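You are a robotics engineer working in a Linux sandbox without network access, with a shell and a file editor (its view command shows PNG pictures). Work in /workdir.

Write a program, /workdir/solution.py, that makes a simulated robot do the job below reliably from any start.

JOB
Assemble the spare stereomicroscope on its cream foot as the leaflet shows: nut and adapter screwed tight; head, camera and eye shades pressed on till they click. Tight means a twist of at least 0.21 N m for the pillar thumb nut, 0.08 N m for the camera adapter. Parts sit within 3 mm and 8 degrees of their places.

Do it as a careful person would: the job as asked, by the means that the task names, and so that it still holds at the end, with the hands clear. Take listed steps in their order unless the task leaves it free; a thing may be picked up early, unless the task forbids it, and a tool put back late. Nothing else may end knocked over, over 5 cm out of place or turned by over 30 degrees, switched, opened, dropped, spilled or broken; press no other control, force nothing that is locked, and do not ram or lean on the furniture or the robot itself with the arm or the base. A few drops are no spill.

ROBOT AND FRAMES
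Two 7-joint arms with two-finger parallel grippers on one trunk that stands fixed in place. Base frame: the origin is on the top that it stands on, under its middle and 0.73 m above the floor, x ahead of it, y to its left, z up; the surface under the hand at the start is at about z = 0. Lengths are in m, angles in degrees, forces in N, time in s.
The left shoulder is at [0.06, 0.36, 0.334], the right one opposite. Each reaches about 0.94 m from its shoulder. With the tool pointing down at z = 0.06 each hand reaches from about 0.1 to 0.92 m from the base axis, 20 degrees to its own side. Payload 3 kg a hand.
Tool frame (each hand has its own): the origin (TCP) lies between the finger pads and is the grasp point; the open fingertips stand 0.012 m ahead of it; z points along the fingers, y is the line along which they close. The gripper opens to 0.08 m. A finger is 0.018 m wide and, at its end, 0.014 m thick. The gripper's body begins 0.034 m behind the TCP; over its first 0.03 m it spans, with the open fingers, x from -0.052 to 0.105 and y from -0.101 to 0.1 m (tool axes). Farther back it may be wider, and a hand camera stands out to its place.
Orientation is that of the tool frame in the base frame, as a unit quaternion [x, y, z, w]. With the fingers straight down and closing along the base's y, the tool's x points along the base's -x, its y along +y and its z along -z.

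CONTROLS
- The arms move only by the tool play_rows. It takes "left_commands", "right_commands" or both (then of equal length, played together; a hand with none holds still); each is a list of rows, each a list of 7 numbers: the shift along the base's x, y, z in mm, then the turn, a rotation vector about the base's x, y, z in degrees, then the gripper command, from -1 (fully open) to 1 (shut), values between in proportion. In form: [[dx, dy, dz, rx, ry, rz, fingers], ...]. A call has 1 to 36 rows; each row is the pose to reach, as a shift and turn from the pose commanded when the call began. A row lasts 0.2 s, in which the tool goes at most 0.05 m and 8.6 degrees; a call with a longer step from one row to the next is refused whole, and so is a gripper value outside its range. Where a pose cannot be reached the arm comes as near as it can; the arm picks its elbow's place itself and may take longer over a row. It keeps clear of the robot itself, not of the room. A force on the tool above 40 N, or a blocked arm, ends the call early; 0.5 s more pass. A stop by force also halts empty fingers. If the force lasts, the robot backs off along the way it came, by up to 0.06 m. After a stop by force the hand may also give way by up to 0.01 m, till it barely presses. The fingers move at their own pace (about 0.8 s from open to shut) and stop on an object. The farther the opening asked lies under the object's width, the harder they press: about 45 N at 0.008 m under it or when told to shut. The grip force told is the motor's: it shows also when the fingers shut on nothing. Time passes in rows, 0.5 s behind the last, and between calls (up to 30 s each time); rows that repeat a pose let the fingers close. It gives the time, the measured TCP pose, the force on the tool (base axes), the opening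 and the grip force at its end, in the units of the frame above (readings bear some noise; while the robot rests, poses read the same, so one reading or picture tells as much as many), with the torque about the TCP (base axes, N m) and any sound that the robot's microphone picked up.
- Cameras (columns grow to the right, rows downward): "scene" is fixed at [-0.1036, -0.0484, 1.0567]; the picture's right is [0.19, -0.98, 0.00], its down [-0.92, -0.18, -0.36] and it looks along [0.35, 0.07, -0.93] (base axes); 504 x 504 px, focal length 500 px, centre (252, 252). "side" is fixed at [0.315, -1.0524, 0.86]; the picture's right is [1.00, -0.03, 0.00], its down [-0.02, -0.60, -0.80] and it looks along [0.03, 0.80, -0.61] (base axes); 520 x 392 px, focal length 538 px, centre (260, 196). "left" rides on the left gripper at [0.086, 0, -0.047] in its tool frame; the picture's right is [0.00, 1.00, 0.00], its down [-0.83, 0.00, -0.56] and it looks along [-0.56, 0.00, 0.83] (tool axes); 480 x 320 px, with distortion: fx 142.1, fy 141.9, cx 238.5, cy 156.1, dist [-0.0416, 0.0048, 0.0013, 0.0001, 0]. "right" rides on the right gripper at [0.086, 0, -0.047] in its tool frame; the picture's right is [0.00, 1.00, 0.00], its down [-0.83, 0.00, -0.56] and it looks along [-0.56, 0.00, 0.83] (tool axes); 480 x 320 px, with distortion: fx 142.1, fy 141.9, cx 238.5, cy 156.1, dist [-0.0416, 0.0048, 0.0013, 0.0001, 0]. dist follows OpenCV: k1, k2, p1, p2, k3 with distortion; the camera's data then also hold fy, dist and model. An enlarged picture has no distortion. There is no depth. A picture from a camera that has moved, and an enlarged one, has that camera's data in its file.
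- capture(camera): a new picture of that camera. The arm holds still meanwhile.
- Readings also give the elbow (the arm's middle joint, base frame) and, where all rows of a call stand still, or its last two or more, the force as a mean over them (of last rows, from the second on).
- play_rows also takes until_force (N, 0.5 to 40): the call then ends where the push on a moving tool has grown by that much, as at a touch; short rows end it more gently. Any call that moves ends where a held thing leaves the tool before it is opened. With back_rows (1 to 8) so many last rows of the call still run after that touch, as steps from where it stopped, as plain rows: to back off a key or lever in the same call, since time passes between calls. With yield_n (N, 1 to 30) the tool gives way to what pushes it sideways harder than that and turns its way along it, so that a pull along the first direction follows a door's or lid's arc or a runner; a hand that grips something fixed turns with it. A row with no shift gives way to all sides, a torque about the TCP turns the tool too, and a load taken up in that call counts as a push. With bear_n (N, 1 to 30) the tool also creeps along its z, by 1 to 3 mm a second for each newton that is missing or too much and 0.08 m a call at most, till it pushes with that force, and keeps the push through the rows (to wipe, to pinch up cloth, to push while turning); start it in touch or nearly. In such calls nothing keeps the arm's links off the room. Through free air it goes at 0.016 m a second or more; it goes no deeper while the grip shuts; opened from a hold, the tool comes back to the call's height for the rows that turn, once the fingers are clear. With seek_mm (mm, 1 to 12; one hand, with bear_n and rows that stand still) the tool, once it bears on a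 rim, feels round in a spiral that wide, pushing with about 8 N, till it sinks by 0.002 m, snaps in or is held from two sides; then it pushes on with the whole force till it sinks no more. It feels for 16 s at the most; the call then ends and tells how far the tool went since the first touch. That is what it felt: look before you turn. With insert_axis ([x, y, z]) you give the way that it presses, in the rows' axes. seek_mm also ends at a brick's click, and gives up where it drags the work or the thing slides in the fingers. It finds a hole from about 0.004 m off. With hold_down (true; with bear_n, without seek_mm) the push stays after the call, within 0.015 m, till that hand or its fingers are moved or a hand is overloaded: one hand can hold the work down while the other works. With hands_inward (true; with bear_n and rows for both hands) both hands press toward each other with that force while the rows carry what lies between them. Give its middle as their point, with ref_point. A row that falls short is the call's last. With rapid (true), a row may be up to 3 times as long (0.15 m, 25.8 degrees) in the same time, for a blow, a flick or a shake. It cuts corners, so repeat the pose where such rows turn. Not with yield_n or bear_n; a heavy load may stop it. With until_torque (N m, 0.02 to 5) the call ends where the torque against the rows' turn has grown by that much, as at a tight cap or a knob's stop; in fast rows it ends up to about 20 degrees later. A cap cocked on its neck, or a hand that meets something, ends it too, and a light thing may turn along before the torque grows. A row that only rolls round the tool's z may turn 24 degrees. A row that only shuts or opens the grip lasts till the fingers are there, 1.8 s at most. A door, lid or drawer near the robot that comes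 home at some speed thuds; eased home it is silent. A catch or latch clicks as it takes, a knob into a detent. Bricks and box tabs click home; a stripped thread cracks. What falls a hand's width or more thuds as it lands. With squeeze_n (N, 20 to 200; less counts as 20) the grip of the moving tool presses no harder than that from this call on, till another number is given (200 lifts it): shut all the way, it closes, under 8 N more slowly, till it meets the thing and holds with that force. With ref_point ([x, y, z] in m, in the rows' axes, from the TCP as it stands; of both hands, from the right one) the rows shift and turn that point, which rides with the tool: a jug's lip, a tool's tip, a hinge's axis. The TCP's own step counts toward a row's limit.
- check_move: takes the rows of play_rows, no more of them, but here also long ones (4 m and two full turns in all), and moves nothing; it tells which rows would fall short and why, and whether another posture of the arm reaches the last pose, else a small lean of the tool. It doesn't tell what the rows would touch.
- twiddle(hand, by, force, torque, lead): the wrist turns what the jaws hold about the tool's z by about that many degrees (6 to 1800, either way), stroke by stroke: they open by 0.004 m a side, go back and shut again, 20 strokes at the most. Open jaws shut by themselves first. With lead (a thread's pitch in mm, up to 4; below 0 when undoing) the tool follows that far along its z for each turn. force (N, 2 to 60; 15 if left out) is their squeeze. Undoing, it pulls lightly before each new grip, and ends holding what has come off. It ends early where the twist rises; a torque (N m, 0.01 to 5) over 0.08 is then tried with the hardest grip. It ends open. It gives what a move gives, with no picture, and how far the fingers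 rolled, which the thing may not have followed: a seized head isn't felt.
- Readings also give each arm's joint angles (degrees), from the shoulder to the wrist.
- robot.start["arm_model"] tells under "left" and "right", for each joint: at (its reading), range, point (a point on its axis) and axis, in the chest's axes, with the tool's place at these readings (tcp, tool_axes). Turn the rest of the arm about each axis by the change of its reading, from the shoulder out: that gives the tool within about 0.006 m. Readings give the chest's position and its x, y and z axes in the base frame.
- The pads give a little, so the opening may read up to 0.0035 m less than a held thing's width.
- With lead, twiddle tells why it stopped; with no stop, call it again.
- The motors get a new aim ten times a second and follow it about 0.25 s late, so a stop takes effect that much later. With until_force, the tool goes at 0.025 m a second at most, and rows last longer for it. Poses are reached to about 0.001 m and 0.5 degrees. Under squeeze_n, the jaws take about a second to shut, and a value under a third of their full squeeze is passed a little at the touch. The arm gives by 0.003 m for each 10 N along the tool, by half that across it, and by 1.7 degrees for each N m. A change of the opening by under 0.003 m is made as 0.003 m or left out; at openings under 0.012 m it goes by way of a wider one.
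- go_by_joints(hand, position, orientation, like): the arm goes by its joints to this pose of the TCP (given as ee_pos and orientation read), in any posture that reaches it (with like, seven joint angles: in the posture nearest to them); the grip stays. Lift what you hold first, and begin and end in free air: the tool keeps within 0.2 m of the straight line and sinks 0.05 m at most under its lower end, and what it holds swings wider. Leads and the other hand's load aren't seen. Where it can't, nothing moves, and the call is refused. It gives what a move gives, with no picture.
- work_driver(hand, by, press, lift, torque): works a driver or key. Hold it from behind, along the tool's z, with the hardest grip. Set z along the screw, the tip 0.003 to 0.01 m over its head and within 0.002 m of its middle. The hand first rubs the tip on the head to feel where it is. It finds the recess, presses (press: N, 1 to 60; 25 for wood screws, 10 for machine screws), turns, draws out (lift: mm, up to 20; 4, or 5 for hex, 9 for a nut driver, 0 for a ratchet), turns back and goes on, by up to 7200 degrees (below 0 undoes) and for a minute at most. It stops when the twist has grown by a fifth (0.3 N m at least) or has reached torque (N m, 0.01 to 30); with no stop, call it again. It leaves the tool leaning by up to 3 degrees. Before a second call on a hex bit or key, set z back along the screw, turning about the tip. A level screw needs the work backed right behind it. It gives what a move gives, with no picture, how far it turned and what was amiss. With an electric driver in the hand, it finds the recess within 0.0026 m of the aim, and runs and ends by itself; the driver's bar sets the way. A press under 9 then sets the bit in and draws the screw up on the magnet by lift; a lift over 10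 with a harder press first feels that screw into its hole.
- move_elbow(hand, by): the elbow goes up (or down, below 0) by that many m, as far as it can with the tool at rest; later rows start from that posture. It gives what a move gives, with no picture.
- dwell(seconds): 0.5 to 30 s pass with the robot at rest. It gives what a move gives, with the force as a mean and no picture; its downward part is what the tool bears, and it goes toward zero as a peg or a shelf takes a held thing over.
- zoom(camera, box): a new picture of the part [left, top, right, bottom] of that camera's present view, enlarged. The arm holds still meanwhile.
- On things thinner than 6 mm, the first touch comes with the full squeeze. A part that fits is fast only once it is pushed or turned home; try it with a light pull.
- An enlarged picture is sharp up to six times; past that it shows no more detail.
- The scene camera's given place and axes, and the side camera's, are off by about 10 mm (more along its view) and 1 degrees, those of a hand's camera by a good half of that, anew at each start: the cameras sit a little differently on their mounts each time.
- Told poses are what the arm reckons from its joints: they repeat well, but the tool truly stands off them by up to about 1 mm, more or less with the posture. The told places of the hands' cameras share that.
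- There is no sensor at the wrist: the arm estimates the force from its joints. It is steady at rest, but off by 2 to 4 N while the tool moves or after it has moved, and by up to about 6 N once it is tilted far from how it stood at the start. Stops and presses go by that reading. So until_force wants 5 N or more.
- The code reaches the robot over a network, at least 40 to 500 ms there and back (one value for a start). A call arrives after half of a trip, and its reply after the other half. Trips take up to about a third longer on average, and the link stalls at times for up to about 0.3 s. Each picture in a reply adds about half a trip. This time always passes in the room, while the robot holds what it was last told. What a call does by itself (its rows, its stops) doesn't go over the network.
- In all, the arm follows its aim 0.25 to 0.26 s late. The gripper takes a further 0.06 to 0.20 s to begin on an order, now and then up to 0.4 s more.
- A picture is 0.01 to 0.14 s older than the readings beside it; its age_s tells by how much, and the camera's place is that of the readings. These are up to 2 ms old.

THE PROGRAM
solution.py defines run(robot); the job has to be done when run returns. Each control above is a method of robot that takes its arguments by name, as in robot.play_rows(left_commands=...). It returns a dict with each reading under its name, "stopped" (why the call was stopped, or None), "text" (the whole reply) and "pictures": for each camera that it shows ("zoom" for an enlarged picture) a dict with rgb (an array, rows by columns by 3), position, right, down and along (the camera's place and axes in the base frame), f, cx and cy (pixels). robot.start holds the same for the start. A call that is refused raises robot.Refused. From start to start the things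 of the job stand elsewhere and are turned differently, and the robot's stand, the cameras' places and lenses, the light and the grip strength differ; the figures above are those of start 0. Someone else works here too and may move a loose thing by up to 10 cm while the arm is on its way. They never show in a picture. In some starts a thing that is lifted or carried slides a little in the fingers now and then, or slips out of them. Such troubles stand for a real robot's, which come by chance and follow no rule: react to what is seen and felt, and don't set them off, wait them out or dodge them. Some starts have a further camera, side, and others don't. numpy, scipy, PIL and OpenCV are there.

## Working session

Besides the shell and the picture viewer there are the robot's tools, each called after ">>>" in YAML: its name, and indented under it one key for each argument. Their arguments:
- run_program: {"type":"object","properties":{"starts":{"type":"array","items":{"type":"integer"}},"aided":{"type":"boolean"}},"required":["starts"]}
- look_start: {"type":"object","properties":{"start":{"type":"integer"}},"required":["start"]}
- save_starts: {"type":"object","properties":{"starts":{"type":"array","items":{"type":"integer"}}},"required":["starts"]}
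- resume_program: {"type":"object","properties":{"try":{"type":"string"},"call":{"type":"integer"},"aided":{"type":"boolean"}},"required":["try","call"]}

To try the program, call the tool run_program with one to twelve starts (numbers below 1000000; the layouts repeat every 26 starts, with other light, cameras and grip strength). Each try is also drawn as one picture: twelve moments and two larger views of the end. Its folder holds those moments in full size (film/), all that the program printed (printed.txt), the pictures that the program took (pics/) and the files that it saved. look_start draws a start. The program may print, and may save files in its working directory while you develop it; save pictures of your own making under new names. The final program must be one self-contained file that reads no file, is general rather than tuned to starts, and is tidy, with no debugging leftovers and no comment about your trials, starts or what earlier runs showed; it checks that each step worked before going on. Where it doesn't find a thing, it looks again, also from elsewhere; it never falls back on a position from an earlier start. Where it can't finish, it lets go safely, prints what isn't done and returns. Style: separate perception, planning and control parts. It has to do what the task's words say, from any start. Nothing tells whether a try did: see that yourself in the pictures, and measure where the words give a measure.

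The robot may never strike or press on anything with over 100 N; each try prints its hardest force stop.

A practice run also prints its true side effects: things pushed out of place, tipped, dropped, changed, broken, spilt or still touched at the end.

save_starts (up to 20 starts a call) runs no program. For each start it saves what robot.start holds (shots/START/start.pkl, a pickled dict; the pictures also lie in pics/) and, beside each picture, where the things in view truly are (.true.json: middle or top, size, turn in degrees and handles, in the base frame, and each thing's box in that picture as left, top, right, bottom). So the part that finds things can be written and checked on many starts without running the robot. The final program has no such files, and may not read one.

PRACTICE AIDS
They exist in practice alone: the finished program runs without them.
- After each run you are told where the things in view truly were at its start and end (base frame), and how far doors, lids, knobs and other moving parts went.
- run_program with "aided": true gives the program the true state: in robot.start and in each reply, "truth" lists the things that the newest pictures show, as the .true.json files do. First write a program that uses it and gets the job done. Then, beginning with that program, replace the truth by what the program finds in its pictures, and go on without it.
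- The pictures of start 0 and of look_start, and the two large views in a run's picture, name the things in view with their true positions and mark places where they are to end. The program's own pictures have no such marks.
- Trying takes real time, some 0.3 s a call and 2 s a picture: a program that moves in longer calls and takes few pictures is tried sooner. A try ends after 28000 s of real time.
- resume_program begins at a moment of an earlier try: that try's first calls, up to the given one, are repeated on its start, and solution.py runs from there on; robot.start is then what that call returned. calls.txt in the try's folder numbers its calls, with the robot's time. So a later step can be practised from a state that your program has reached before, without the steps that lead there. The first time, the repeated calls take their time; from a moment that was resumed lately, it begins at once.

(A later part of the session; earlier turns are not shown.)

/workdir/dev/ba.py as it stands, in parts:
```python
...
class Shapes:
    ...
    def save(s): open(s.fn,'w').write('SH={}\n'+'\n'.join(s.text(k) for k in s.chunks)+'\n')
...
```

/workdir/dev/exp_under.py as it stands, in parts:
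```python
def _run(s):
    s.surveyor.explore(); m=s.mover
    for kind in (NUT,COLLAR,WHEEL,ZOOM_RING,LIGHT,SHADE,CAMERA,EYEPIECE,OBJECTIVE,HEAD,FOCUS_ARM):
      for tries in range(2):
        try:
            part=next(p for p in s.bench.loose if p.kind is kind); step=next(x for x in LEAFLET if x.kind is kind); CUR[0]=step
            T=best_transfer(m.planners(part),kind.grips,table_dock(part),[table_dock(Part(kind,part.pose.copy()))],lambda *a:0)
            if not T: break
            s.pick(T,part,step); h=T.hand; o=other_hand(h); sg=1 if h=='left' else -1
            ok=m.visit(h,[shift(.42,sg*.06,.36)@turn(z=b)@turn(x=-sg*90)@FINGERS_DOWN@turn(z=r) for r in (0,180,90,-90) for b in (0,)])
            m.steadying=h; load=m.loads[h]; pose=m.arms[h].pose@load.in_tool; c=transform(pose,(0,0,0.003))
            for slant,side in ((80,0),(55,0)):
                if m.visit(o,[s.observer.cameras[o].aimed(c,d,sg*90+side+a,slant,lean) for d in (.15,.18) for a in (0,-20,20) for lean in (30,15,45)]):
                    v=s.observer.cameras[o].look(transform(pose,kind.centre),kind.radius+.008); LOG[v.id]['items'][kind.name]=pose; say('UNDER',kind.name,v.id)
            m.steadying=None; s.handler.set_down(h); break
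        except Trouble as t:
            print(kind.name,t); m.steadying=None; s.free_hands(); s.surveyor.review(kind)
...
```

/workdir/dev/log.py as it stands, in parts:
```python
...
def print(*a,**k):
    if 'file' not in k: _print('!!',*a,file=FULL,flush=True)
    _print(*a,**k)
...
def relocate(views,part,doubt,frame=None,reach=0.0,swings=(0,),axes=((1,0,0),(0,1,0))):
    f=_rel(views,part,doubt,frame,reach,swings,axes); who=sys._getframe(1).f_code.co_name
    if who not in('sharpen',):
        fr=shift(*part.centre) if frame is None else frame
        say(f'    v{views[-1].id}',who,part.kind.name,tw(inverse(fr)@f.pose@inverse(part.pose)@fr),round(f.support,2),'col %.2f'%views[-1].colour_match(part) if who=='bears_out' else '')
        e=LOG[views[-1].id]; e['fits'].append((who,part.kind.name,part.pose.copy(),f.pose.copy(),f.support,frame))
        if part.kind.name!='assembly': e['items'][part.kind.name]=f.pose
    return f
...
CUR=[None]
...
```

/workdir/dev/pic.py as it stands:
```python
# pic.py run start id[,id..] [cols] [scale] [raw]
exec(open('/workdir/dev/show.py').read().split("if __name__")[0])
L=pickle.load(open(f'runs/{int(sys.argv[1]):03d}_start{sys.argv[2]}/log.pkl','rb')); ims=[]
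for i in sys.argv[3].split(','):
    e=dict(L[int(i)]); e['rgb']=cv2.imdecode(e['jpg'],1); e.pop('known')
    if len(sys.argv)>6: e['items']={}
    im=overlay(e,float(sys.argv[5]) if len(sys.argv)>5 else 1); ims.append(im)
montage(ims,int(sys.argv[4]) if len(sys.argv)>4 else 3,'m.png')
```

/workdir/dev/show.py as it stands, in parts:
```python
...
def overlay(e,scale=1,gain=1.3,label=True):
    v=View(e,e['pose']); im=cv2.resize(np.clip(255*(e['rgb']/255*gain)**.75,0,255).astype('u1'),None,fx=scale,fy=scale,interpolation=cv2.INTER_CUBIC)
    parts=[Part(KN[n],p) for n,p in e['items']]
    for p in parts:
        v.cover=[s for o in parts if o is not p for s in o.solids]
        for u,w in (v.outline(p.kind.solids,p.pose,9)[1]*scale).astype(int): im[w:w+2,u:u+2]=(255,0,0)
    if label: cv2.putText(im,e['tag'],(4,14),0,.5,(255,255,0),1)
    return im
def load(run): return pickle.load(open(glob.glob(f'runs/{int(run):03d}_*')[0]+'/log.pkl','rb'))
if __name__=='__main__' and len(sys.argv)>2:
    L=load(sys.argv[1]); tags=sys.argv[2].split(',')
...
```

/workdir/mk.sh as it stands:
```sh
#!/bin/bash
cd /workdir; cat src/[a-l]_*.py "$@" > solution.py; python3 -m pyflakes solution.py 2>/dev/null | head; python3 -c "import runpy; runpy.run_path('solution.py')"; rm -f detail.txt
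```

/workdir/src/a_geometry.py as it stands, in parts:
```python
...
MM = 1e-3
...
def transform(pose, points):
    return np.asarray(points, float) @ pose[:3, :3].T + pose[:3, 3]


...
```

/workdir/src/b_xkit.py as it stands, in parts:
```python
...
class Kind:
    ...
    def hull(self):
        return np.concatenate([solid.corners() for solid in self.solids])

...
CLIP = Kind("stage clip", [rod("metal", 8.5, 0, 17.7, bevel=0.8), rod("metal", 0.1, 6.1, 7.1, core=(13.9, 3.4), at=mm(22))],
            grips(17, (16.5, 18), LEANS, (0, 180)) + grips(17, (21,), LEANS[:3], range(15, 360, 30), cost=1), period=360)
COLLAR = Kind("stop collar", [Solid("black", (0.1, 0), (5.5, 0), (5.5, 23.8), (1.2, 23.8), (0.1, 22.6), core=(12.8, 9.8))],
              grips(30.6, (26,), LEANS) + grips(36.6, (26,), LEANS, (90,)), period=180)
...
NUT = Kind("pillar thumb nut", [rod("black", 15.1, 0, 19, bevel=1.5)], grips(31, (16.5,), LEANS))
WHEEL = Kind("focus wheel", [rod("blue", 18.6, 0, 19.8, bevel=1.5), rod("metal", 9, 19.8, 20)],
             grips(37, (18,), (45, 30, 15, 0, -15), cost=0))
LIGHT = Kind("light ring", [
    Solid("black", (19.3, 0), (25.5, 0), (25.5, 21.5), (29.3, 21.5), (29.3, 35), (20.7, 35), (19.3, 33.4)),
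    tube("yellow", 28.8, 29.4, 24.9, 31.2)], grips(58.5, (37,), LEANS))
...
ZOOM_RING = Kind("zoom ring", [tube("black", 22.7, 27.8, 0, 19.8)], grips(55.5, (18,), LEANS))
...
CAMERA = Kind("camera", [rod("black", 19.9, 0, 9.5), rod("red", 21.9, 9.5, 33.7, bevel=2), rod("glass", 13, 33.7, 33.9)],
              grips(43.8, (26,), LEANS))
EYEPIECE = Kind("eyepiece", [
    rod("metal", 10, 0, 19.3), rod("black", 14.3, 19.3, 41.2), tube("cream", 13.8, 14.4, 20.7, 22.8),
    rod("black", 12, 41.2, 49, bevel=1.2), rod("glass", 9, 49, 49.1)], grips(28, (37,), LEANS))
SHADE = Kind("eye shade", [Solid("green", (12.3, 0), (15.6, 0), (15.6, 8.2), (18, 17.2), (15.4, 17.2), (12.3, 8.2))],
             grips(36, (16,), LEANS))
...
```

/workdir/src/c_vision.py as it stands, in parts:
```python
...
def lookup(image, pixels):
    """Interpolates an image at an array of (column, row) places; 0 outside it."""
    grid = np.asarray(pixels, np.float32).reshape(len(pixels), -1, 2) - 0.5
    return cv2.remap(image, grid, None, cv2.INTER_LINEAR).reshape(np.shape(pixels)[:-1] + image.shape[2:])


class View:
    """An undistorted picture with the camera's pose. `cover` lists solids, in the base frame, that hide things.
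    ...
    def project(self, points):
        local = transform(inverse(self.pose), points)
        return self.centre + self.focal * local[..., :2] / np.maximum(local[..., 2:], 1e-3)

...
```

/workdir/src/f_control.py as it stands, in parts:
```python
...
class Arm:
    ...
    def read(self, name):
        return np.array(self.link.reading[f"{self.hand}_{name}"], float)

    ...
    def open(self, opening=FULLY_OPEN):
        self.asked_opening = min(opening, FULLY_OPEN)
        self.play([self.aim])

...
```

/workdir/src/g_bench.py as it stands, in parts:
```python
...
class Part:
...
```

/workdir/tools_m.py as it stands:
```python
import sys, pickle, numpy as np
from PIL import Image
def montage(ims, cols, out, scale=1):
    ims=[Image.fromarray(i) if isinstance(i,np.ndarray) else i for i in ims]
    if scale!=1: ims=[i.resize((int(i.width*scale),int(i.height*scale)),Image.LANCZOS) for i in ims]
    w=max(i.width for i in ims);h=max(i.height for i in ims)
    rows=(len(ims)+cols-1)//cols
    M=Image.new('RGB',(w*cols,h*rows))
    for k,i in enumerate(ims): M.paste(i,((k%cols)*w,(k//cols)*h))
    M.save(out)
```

>>> run_program:
  starts: [0]

```text
start 0: the program ran to its end; ended at 216 s after 135 calls; force stops 0; side effects: ms nut is still touched; picture: runs/038_start0/film.png
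truly, at the start (base frame, m): microscope foot middle [0.371, 0.078, 0.076], turned -73.0 degrees; stage disc middle [0.323, 0.276, 0.005], turned 160.0 degrees; stage clip middle [0.454, 0.213, 0.009], turned 159.0 degrees; stage clip middle [0.402, 0.358, 0.009], turned -118.0 degrees; stop collar middle [0.403, 0.27, 0.012], turned -174.0 degrees; focus arm middle [0.448, 0.479, 0.024], turned -96.0 degrees; blue focus wheel middle [0.335, 0.396, 0.01], turned 88.0 degrees; blue focus wheel middle [0.258, 0.377, 0.01], turned 79.0 degrees; yellow-banded light ring middle [0.198, -0.097, 0.018], turned 168.0 degrees; zoom objective middle [0.211, -0.288, 0.044], turned 174.0 degrees; ribbed zoom ring middle [0.323, -0.235, 0.01], turned -22.0 degrees; eyepiece middle [0.196, 0.0, 0.025], turned 167.0 degrees; eyepiece middle [0.431, -0.185, 0.025], turned -43.0 degrees; pillar thumb nut middle [0.227, 0.194, 0.01], turned 163.0 degrees; binocular head middle [0.295, -0.129, 0.035], turned -80.0 degrees; camera adapter middle [0.12, -0.105, 0.015], turned 119.0 degrees
truly, at the end (base frame, m): microscope foot middle [0.371, 0.078, 0.076], turned -73.0 degrees; stage disc middle [0.323, 0.276, 0.005], turned 160.0 degrees; stage clip middle [0.454, 0.213, 0.009], turned 159.0 degrees; stage clip middle [0.402, 0.358, 0.009], turned -118.0 degrees; stop collar middle [0.403, 0.27, 0.012], turned -174.0 degrees; focus arm middle [0.448, 0.479, 0.024], turned -96.0 degrees; blue focus wheel middle [0.335, 0.396, 0.01], turned 88.0 degrees; blue focus wheel middle [0.258, 0.377, 0.01], turned 79.0 degrees; yellow-banded light ring middle [0.198, -0.097, 0.018], turned 168.0 degrees; zoom objective middle [0.211, -0.288, 0.044], turned 174.0 degrees; ribbed zoom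 ring middle [0.323, -0.235, 0.01], turned -22.0 degrees; eyepiece middle [0.196, 0.0, 0.025], turned 167.0 degrees; eyepiece middle [0.431, -0.185, 0.025], turned -43.0 degrees; pillar thumb nut middle [0.226, 0.194, 0.01], turned 163.0 degrees; binocular head middle [0.295, -0.129, 0.035], turned -80.0 degrees; camera adapter middle [0.12, -0.105, 0.015], turned 119.0 degrees
own
    arm.touch(along(tool, UP, -0.008), 6)
    ~~~~~~~~~^^^^^^^^^^^^^^^^^^^^^^^^^^^^
  File "solution.py", line 1307, in touch
    if not self.feel(pose, force, step)["halt"] or (attempt and gap(before, self.pose) < 1.5 * MM):
           ~~~~~~~~~^^^^^^^^^^^^^^^^^^^
  File "solution.py", line 2489, in f
    if after: after(s,r,*a,**k)
              ~~~~~^^^^^^^^^^^^
  File "solution.py", line 2497, in <lambda>
    wrap_method(Arm,'feel',after=lambda s,r,pose,force,*a: say('    feel',NC[0],force,'HALT' if r['halt'] else 'free',where(s) if len(where(s)) else tw(inverse(pose)@s.pose),s.force))
                                                                                                                                      ~~~~~^^^
  File "solution.py", line 2495, in where
    if load and CUR[0] and j.mover.exits[arm.hand] is not None: return tw(inverse(j.bench.seat(CUR[0])@load.place.turn)@arm.pose@load.in_tool)
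                                                                                  ~~~~~~~~~~~~^^^^^^^^
  File "solution.py", line 1397, in seat
    return self.parent(step).pose @ step.seat
           ~~~~~~~~~~~^^^^^^
  File "solution.py", line 1394, in parent
    return self.find(step.parent, step.which)
           ~~~~~~~~~^^^^^^^^^^^^^^^^^^^^^^^^^
  File "solution.py", line 1391, in find
    return [part for part in self.fitted if part.kind is kind][which]
           ~~~~~~~~~~~~~~~~~~~~~~~~~~~~~~~~~~~~~~~~~~~~~~~~~~~^^^^^^^
IndexError: list index out of range

calls 135 t 215.9 cpu 25
```

```bash
cd /workdir && python3 dev/pic.py 38 0 $(grep UNDER runs/038_start0/detail.txt | awk '{printf "%s,",$NF}' | sed 's/,$//') 4 0.66 raw; python3 -c "
from PIL import Image
a,b=Image.open('m2.png'),Image.open('m.png'); c=Image.new('RGB',(max(a.width,b.width),a.height+b.height)); c.paste(a,(0,0)); c.paste(b,(0,a.height)); c.save('m.png'); print(c.size)"; sed -i 's/; CUR\[0\]=step$//; s/(NUT,COLLAR,WHEEL/(COLLAR,WHEEL/' dev/exp_under.py; ./mk.sh dev/log.py dev/exp_under.py; grep -c "CUR" dev/exp_under.py
```

```text
(1268, 422)
0
```

View /workdir/m.png

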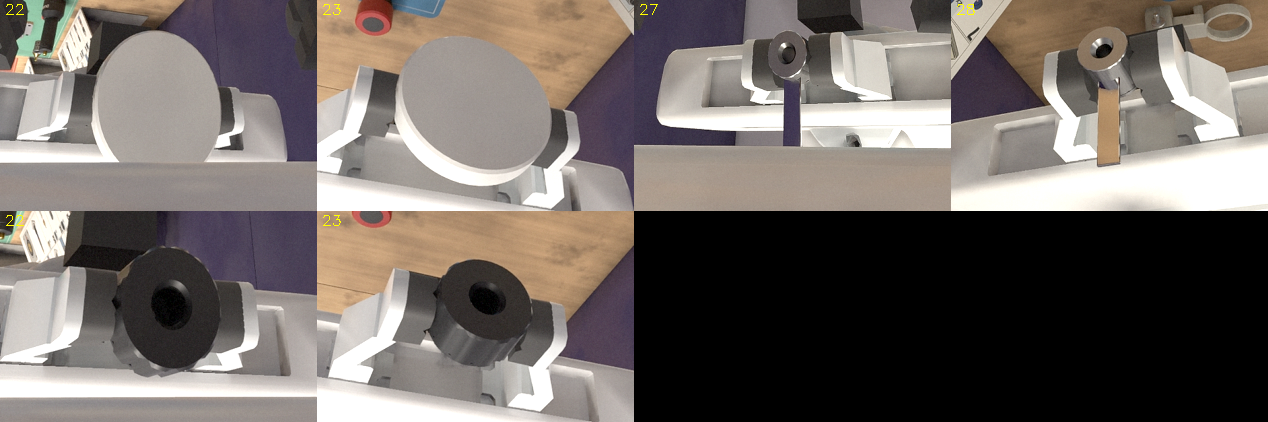

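>>> run_program:
  starts: [0]

```text
start 0: the program ran to its end; ended at 788 s after 419 calls; force stops 0; side effects: none; picture: runs/039_start0/film.png
truly, at the start (base frame, m): microscope foot middle [0.371, 0.078, 0.076], turned -73.0 degrees; stage disc middle [0.323, 0.276, 0.005], turned 160.0 degrees; stage clip middle [0.454, 0.213, 0.009], turned 159.0 degrees; stage clip middle [0.402, 0.358, 0.009], turned -118.0 degrees; stop collar middle [0.403, 0.27, 0.012], turned -174.0 degrees; focus arm middle [0.448, 0.479, 0.024], turned -96.0 degrees; blue focus wheel middle [0.335, 0.396, 0.01], turned 88.0 degrees; blue focus wheel middle [0.258, 0.377, 0.01], turned 79.0 degrees; yellow-banded light ring middle [0.198, -0.097, 0.018], turned 168.0 degrees; zoom objective middle [0.211, -0.288, 0.044], turned 174.0 degrees; ribbed zoom ring middle [0.323, -0.235, 0.01], turned -22.0 degrees; eyepiece middle [0.196, 0.0, 0.025], turned 167.0 degrees; eyepiece middle [0.431, -0.185, 0.025], turned -43.0 degrees; pillar thumb nut middle [0.227, 0.194, 0.01], turned 163.0 degrees; binocular head middle [0.295, -0.129, 0.035], turned -80.0 degrees; camera adapter middle [0.12, -0.105, 0.015], turned 119.0 degrees
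truly, at the end (base frame, m): microscope foot middle [0.371, 0.078, 0.076], turned -73.0 degrees; stage disc middle [0.323, 0.276, 0.005], turned 160.0 degrees; stage clip middle [0.454, 0.213, 0.009], turned 159.0 degrees; stage clip middle [0.402, 0.358, 0.009], turned -118.0 degrees; stop collar middle [0.401, 0.27, 0.012], turned -178.0 degrees; focus arm middle [0.447, 0.479, 0.024], turned -97.0 degrees; blue focus wheel middle [0.333, 0.395, 0.01], turned 88.0 degrees; blue focus wheel middle [0.258, 0.377, 0.01], turned 79.0 degrees; yellow-banded light ring middle [0.196, -0.097, 0.018], turned 168.0 degrees; zoom objective middle [0.211, -0.288, 0.044], turned 173.0 degrees; ribbed zoom ring middle [0.321, -0.236, 0.01], turned -22.0 degrees; eyepiece middle [0.195, 0.001, 0.025], turned 166.0 degrees; eyepiece middle [0.431, -0.185, 0.025], turned -43.0 degrees; pillar thumb nut middle [0.227, 0.194, 0.01], turned 163.0 degrees; binocular head middle [0.295, -0.13, 0.035], turned -80.0 degrees; camera adapter middle [0.12, -0.105, 0.015], turned 119.0 degrees
calls 419 t 788.0 cpu 39
```

```bash
cd /workdir && python3 dev/pic.py 39 0 $(grep UNDER runs/039_start0/detail.txt | awk '{printf "%s,",$NF}' | sed 's/,$//') 4 0.8; grep UNDER runs/039_start0/detail.txt | tr '\n' ' '; cat src/b_solids.py | sed -n 1,125p
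```

```text
UNDER stop collar 22 UNDER stop collar 23 UNDER focus wheel 27 UNDER focus wheel 28 UNDER zoom ring 32 UNDER zoom ring 33 UNDER light ring 37 UNDER light ring 38 UNDER eye shade 42 UNDER eye shade 43 UNDER camera 47 UNDER camera 48 UNDER eyepiece 52 UNDER eyepiece 53 UNDER zoom objective 57 UNDER zoom objective 58 UNDER binocular head 62 UNDER binocular head 63 UNDER focus arm 67 UNDER focus arm 68 # ======================================================================================
# The kit: solids that describe the parts, for the cameras and for the planner
# ======================================================================================

QUADRANTS = np.array([(1, 1), (-1, 1), (-1, -1), (1, -1)])


class Solid:
    """A closed profile of (radius, height) corners, swept round z or round a rectangle of half sides `core`.

    Sizes are given in mm; `at` is the solid's pose within its part, and `paint` names its colour.
    """
    CELL = 0.2 * MM

    def __init__(self, paint, *profile, core=(0, 0), at=np.eye(4)):
        self.paint, self.at = paint, at
        self.profile, self.core = np.array(profile) * MM, np.array(core) * MM
        self.radius, self.top = self.profile.max(axis=0)
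        self.bottom = self.profile[:, 1].min()
        corners = (self.profile - (0, self.bottom)) / self.CELL + 2
        corners[self.profile[:, 0] == 0, 0] = -2
        section = np.zeros((int(corners[:, 1].max()) + 3, int(corners[:, 0].max()) + 3), np.uint8)
        cv2.fillPoly(section, [np.round(corners).astype(np.int32)], 1)
        self.section = cv2.erode(section, np.ones((3, 3), np.uint8)) > 0

    def rim(self, radius, spacing):
        """Anchors on the core and outward directions of points spaced round the solid."""
        count = int(np.clip(np.pi / 2 * radius / spacing + 0.5, 0 if self.core.any() else 3, 24))
        anchors, angles = [], []
        for index, quadrant in enumerate(QUADRANTS):
            start, end = quadrant * self.core, QUADRANTS[(index + 1) % 4] * self.core
            steps = int(np.clip(np.abs(end - start).max() / spacing + 0.5, 0, 60))
            anchors += [start] * count + [start + (end - start) * (k + 0.5) / steps for k in range(steps)]
            angles += [index + (k + 0.5) / count for k in range(count)] + [index + 1] * steps
        angles = np.array(angles) * np.pi / 2
        return np.reshape(anchors, (-1, 2)), np.stack([np.cos(angles), np.sin(angles)], axis=1)

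    def ring(self, radius, height, spacing):
        anchors, outward = self.rim(radius, spacing)
        zeros = np.zeros((len(anchors), 1))
        return (np.hstack([anchors + radius * outward, zeros + height]),
                np.hstack([-outward[:, 1:], outward[:, :1], zeros]))

    def segments(self):
        return zip(self.profile, np.roll(self.profile, -1, axis=0))

    def edges(self, eye, spacing):
        """Points on the creases and on the contours seen from `eye`, with their tangents (part frame)."""
        found = [self.ring(radius, height, spacing) for radius, height in self.profile if radius > 0]
        eye = transform(inverse(self.at), eye)
        for (r0, z0), (r1, z1) in self.segments():
            count = int(min(abs(z1 - z0) / spacing, 20))
            if count < 1 or min(r0, r1) == 0:
                continue
            share = (np.arange(count)[:, None] + 0.5) / count
            for quadrant in QUADRANTS:
                toward = eye[:2] - quadrant * self.core
                cosine = (r0 + (eye[2] - z0) * (r1 - r0) / (z1 - z0)) / np.linalg.norm(toward)
                for side in (-1, 1) if abs(cosine) < 1 else ():
                    angle = np.arctan2(toward[1], toward[0]) + side * np.arccos(cosine)
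                    outward = np.array([np.cos(angle), np.sin(angle)])
                    if (outward * quadrant > 0).all():
                        a, b = (np.append(quadrant * self.core + r * outward, z) for r, z in ((r0, z0), (r1, z1)))
                        found.append((a + share * (b - a), np.tile(unit(b - a), (count, 1))))
        points, tangents = (np.concatenate(group) for group in zip(*found))
        return transform(self.at, points), tangents @ self.at[:3, :3].T

    def skin(self, spacing):
        """Points spread over the solid's faces (part frame)."""
        points = []
        for start, end in self.segments():
            count = int(np.linalg.norm(end - start) / spacing) + 1 if max(start[0], end[0]) > 0 else 0
            points += [self.ring(*start + (end - start) * (k + 0.5) / count, spacing)[0] for k in range(count)]
            if start[0] == 0:
                xs, ys = (np.linspace(-half, half, int(2 * half / spacing) + 1) for half in self.core)
                points.append([(x, y, start[1]) for x in xs for y in ys])
        return transform(self.at, np.concatenate(points))

    def corners(self, spacing=4 * MM):
        """Points on all the creases (part frame)."""
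        return transform(self.at, np.concatenate([self.ring(r, z, spacing)[0] for r, z in self.profile]))

    def hides(self, points, eye):
        """Which points the solid hides from the eye (part frame)."""
        local = inverse(self.at)
        points, eye = transform(local, points), transform(local, eye)
        rays = eye - points
        rays = np.where(np.abs(rays) < 1e-9, 1e-9, rays)
        wide = self.core + self.radius
        bounds = (np.array([[*-wide, self.bottom], [*wide, self.top]])[:, None] - points) / rays
        enter, leave = np.maximum(bounds.min(axis=0).max(axis=1), 0), np.minimum(bounds.max(axis=0).min(axis=1), 1)
        crossing = np.flatnonzero(leave > enter)
        shares = enter[crossing, None] + (leave - enter)[crossing, None] * np.linspace(0.02, 0.98, 25)
        probes = points[crossing, None] + shares[..., None] * rays[crossing, None]
        outside = np.maximum(np.abs(probes[..., :2]) - self.core, 0)
        rows = ((probes[..., 2] - self.bottom) / self.CELL + 2.5).astype(int)
        columns = (np.hypot(outside[..., 0], outside[..., 1]) / self.CELL + 2.5).astype(int)
        hidden = np.zeros(len(points), bool)
        hidden[crossing] = self.section[rows.clip(0, len(self.section) - 1),
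                                        columns.clip(0, self.section.shape[1] - 1)].any(axis=1)
        return hidden

    def moved(self, pose):
        twin = copy.copy(self)
        twin.at = pose @ self.at
        return twin


def rod(paint, radius, bottom, top, bevel=0.0, **placing):
    """A full solid with straight sides and, if wanted, a bevel round its top."""
    shoulder = [(radius, top - bevel)] if bevel else []
    return Solid(paint, (0, bottom), (radius, bottom), *shoulder, (radius - bevel, top), (0, top), **placing)


def tube(paint, inner, outer, bottom, top, **placing):
    return Solid(paint, (inner, bottom), (outer, bottom), (outer, top), (inner, top), **placing)


def mm(x=0.0, y=0.0, z=0.0):
    return shift(x * MM, y * MM, z * MM)


def placed(solids, pose):
    return [solid.moved(pose) for solid in solids]
Traceback (most recent call last):
  File "/workdir/dev/pic.py", line 7, in <module>
    im=overlay(e,float(sys.argv[5]) if len(sys.argv)>5 else 1); ims.append(im)
  File "<string>", line 9, in overlay
ValueError: too many values to unpack (expected 2)
```

View /workdir/m.png

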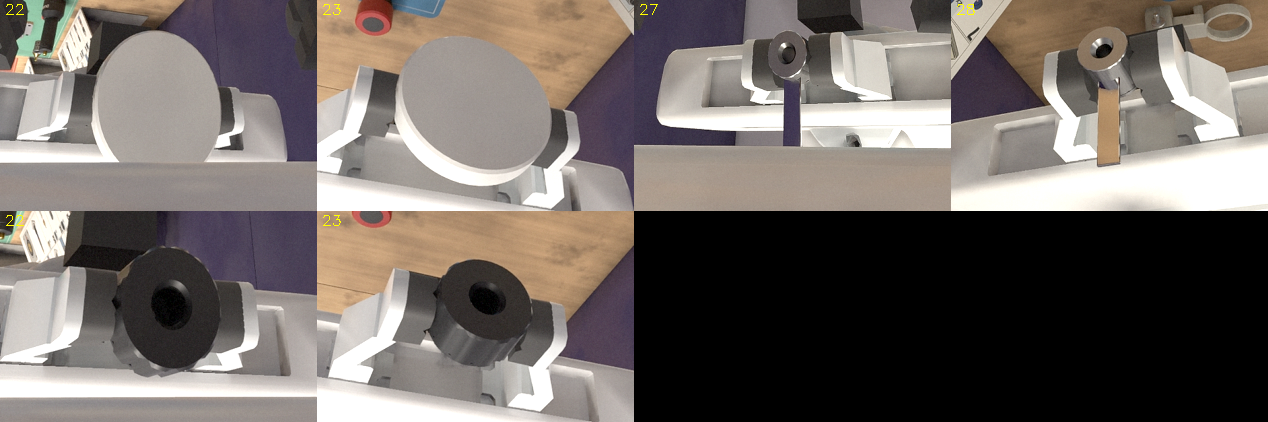

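```bash
cd /workdir && sed -i "s/for u,w in (v.outline(p.kind.solids,p.pose,9)\[1\]\*scale).astype(int)/for u,w in (v.outline(p.kind.solids,p.pose,9)[1].reshape(-1,2)*scale).astype(int)/" dev/show.py && python3 dev/pic.py 39 0 22,23,27,28,32,33,37,38,42,43,47,48,52,53,57,58,62,63,67,68 4 0.8 raw
```

```text
(no output)
```

View /workdir/m.png

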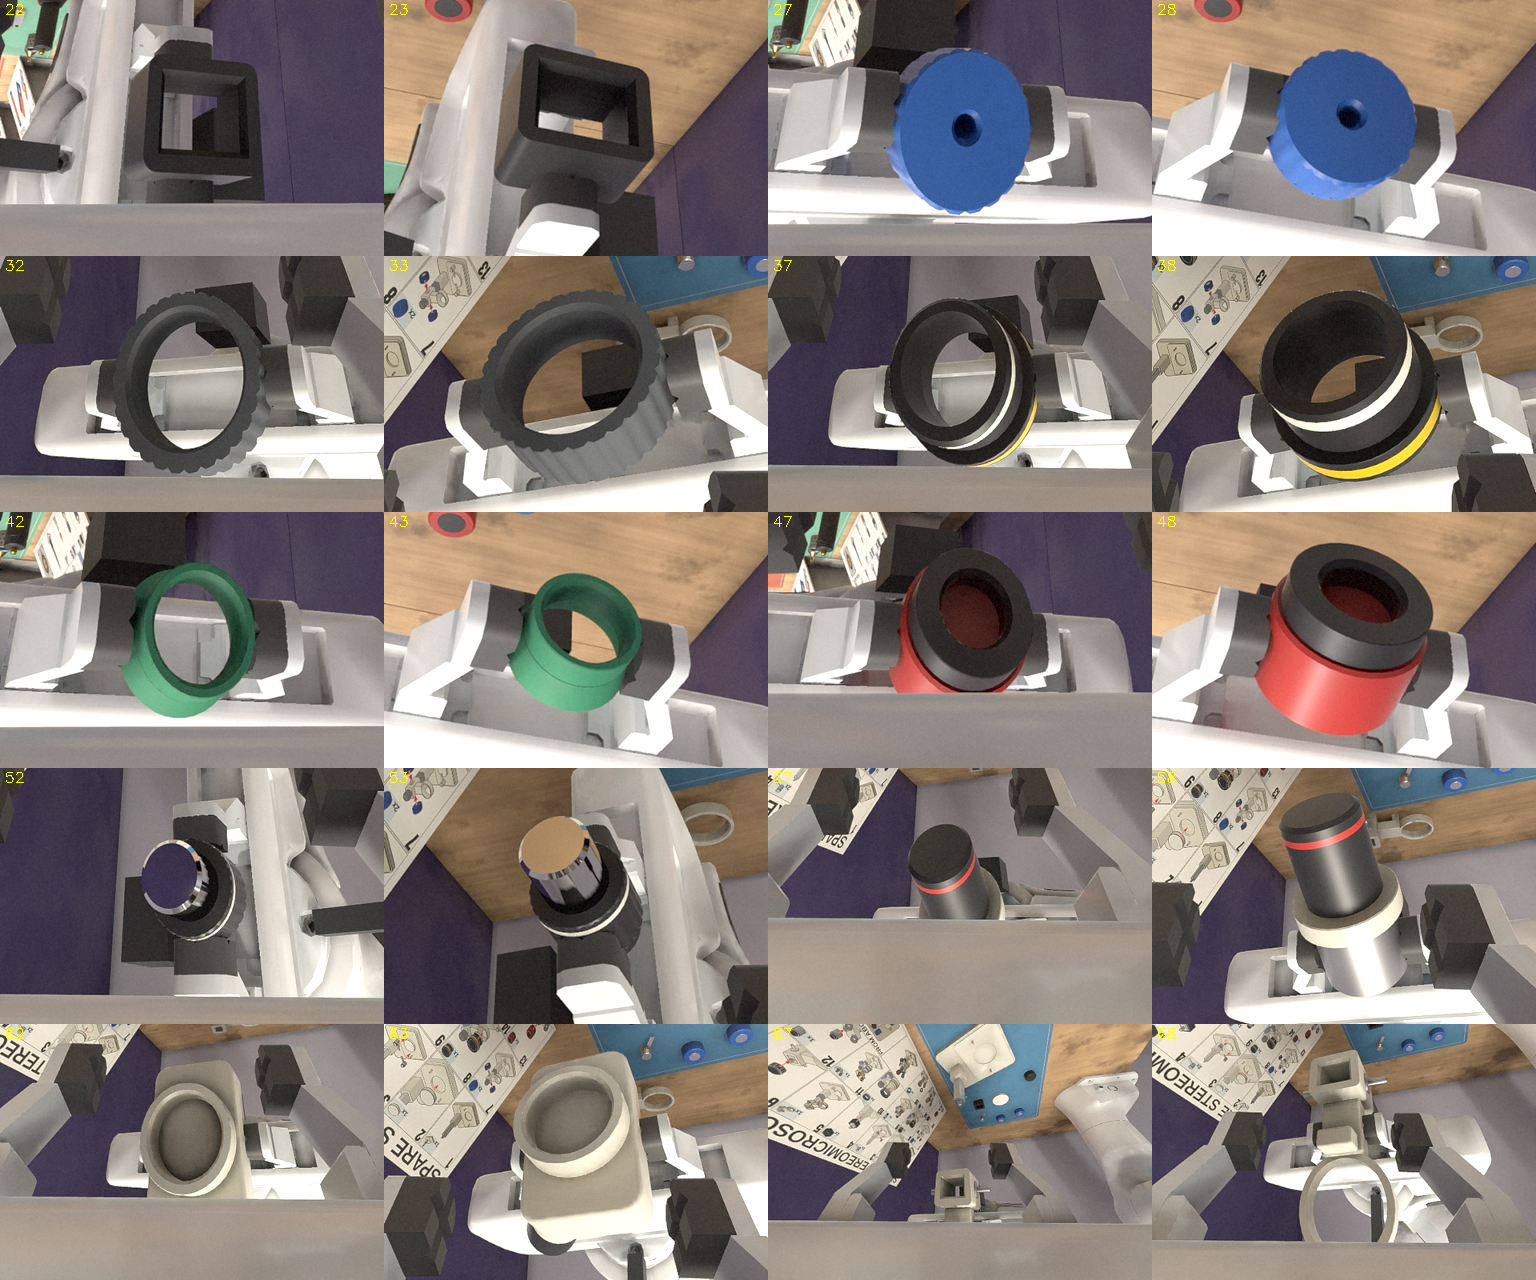

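```bash
cd /workdir && cat > dev/t_x.py <<'EOF'
exec(open('/workdir/dev/show.py').read().split("if __name__")[0])
def get(run,i):
    e=dict(pickle.load(open(f'runs/{run:03d}_start0/log.pkl','rb'))[i]); e['rgb']=cv2.imdecode(e['jpg'],1); e.pop('known'); return e
ims=[]
for run,i,kind,top in ((39,23,COLLAR,0),(39,20,COLLAR,1),(39,33,ZOOM_RING,0),(39,30,ZOOM_RING,1),(39,28,WHEEL,0),(38,23,NUT,0),(37,28,CLIP,0),(39,48,CAMERA,0),(39,43,SHADE,0),(39,38,LIGHT,0),(39,53,EYEPIECE,0),(38,20,NUT,1)):
    e=get(run,i); v=View(e,e['pose']); p=Part(kind,e['items'][kind.name])
    if not top: p.pose=relocate([v],p,(2,2,2,1,1,2),p.pose,.004,(0,),((1,0,0),(0,1,0))).pose; p.pose=relocate([v],p,(2,2,2,1,1,2),p.pose).pose
    z=kind.hull[:,2].max()*top; R=30 if kind in(ZOOM_RING,LIGHT) else 20
    g=np.linspace(-R,R,300)*MM; P=np.dstack([*np.meshgrid(g,g),np.full((300,300),z)])
    im=lookup(e['rgb'],v.project(transform(p.pose,P))); im=np.clip(255*(im/255*1.4)**.6,0,255).astype('u1')
    for t in range(-R,R+1,5): x=int(150+t*150/R); cv2.line(im,(x,147),(x,153),(255,0,0),1); cv2.line(im,(147,x),(153,x),(255,0,0),1)
    cv2.putText(im,kind.name+(' top' if top else ''),(4,14),0,.5,(255,255,0),1); ims.append(im)
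    r=np.arange(1,R,.2); a=np.radians(np.arange(0,360,5)); P=np.stack([r[:,None]*np.cos(a),r[:,None]*np.sin(a),np.full((len(r),len(a)),z/MM)],-1)*MM
    prof=np.median(np.abs(np.diff(lookup(v.rgb,v.project(transform(p.pose,P))),axis=0)).sum(2),axis=1)
    pk=[(round(r[k]+.1,1),round(float(prof[k]))) for k in range(1,len(prof)-1) if prof[k]>prof[k-1] and prof[k]>=prof[k+1] and prof[k]>2.2*np.median(prof)]
    print(kind.name,top,str(pk).replace('np.float64',''))
montage(ims,4,'m.png')
EOF
python3 dev/t_x.py
```

```text
stop collar 0 []
stop collar 1 []
zoom ring 0 [((19.7), 3), ((22.7), 11), ((27.5), 12)]
zoom ring 1 [((2.7), 3), ((20.1), 4), ((21.5), 3), ((22.7), 19), ((27.7), 8)]
focus wheel 0 [((1.5), 3), ((3.1), 16), ((3.9), 8), ((17.5), 4), ((18.7), 23)]
pillar thumb nut 0 [((6.3), 16), ((15.1), 25)]
stage clip 0 [((1.9), 14), ((2.7), 4), ((3.3), 13), ((3.9), 36), ((8.5), 36)]
camera 0 [((11.7), 2), ((12.9), 7)]
eye shade 0 [((1.5), 4), ((15.3), 13)]
light ring 0 [((19.3), 5), ((23.5), 21), ((24.3), 2), ((25.5), 3), ((26.1), 3)]
eyepiece 0 [((8.5), 7), ((10.1), 41)]
pillar thumb nut 1 [((13.5), 9), ((14.3), 3), ((15.5), 4)]
```

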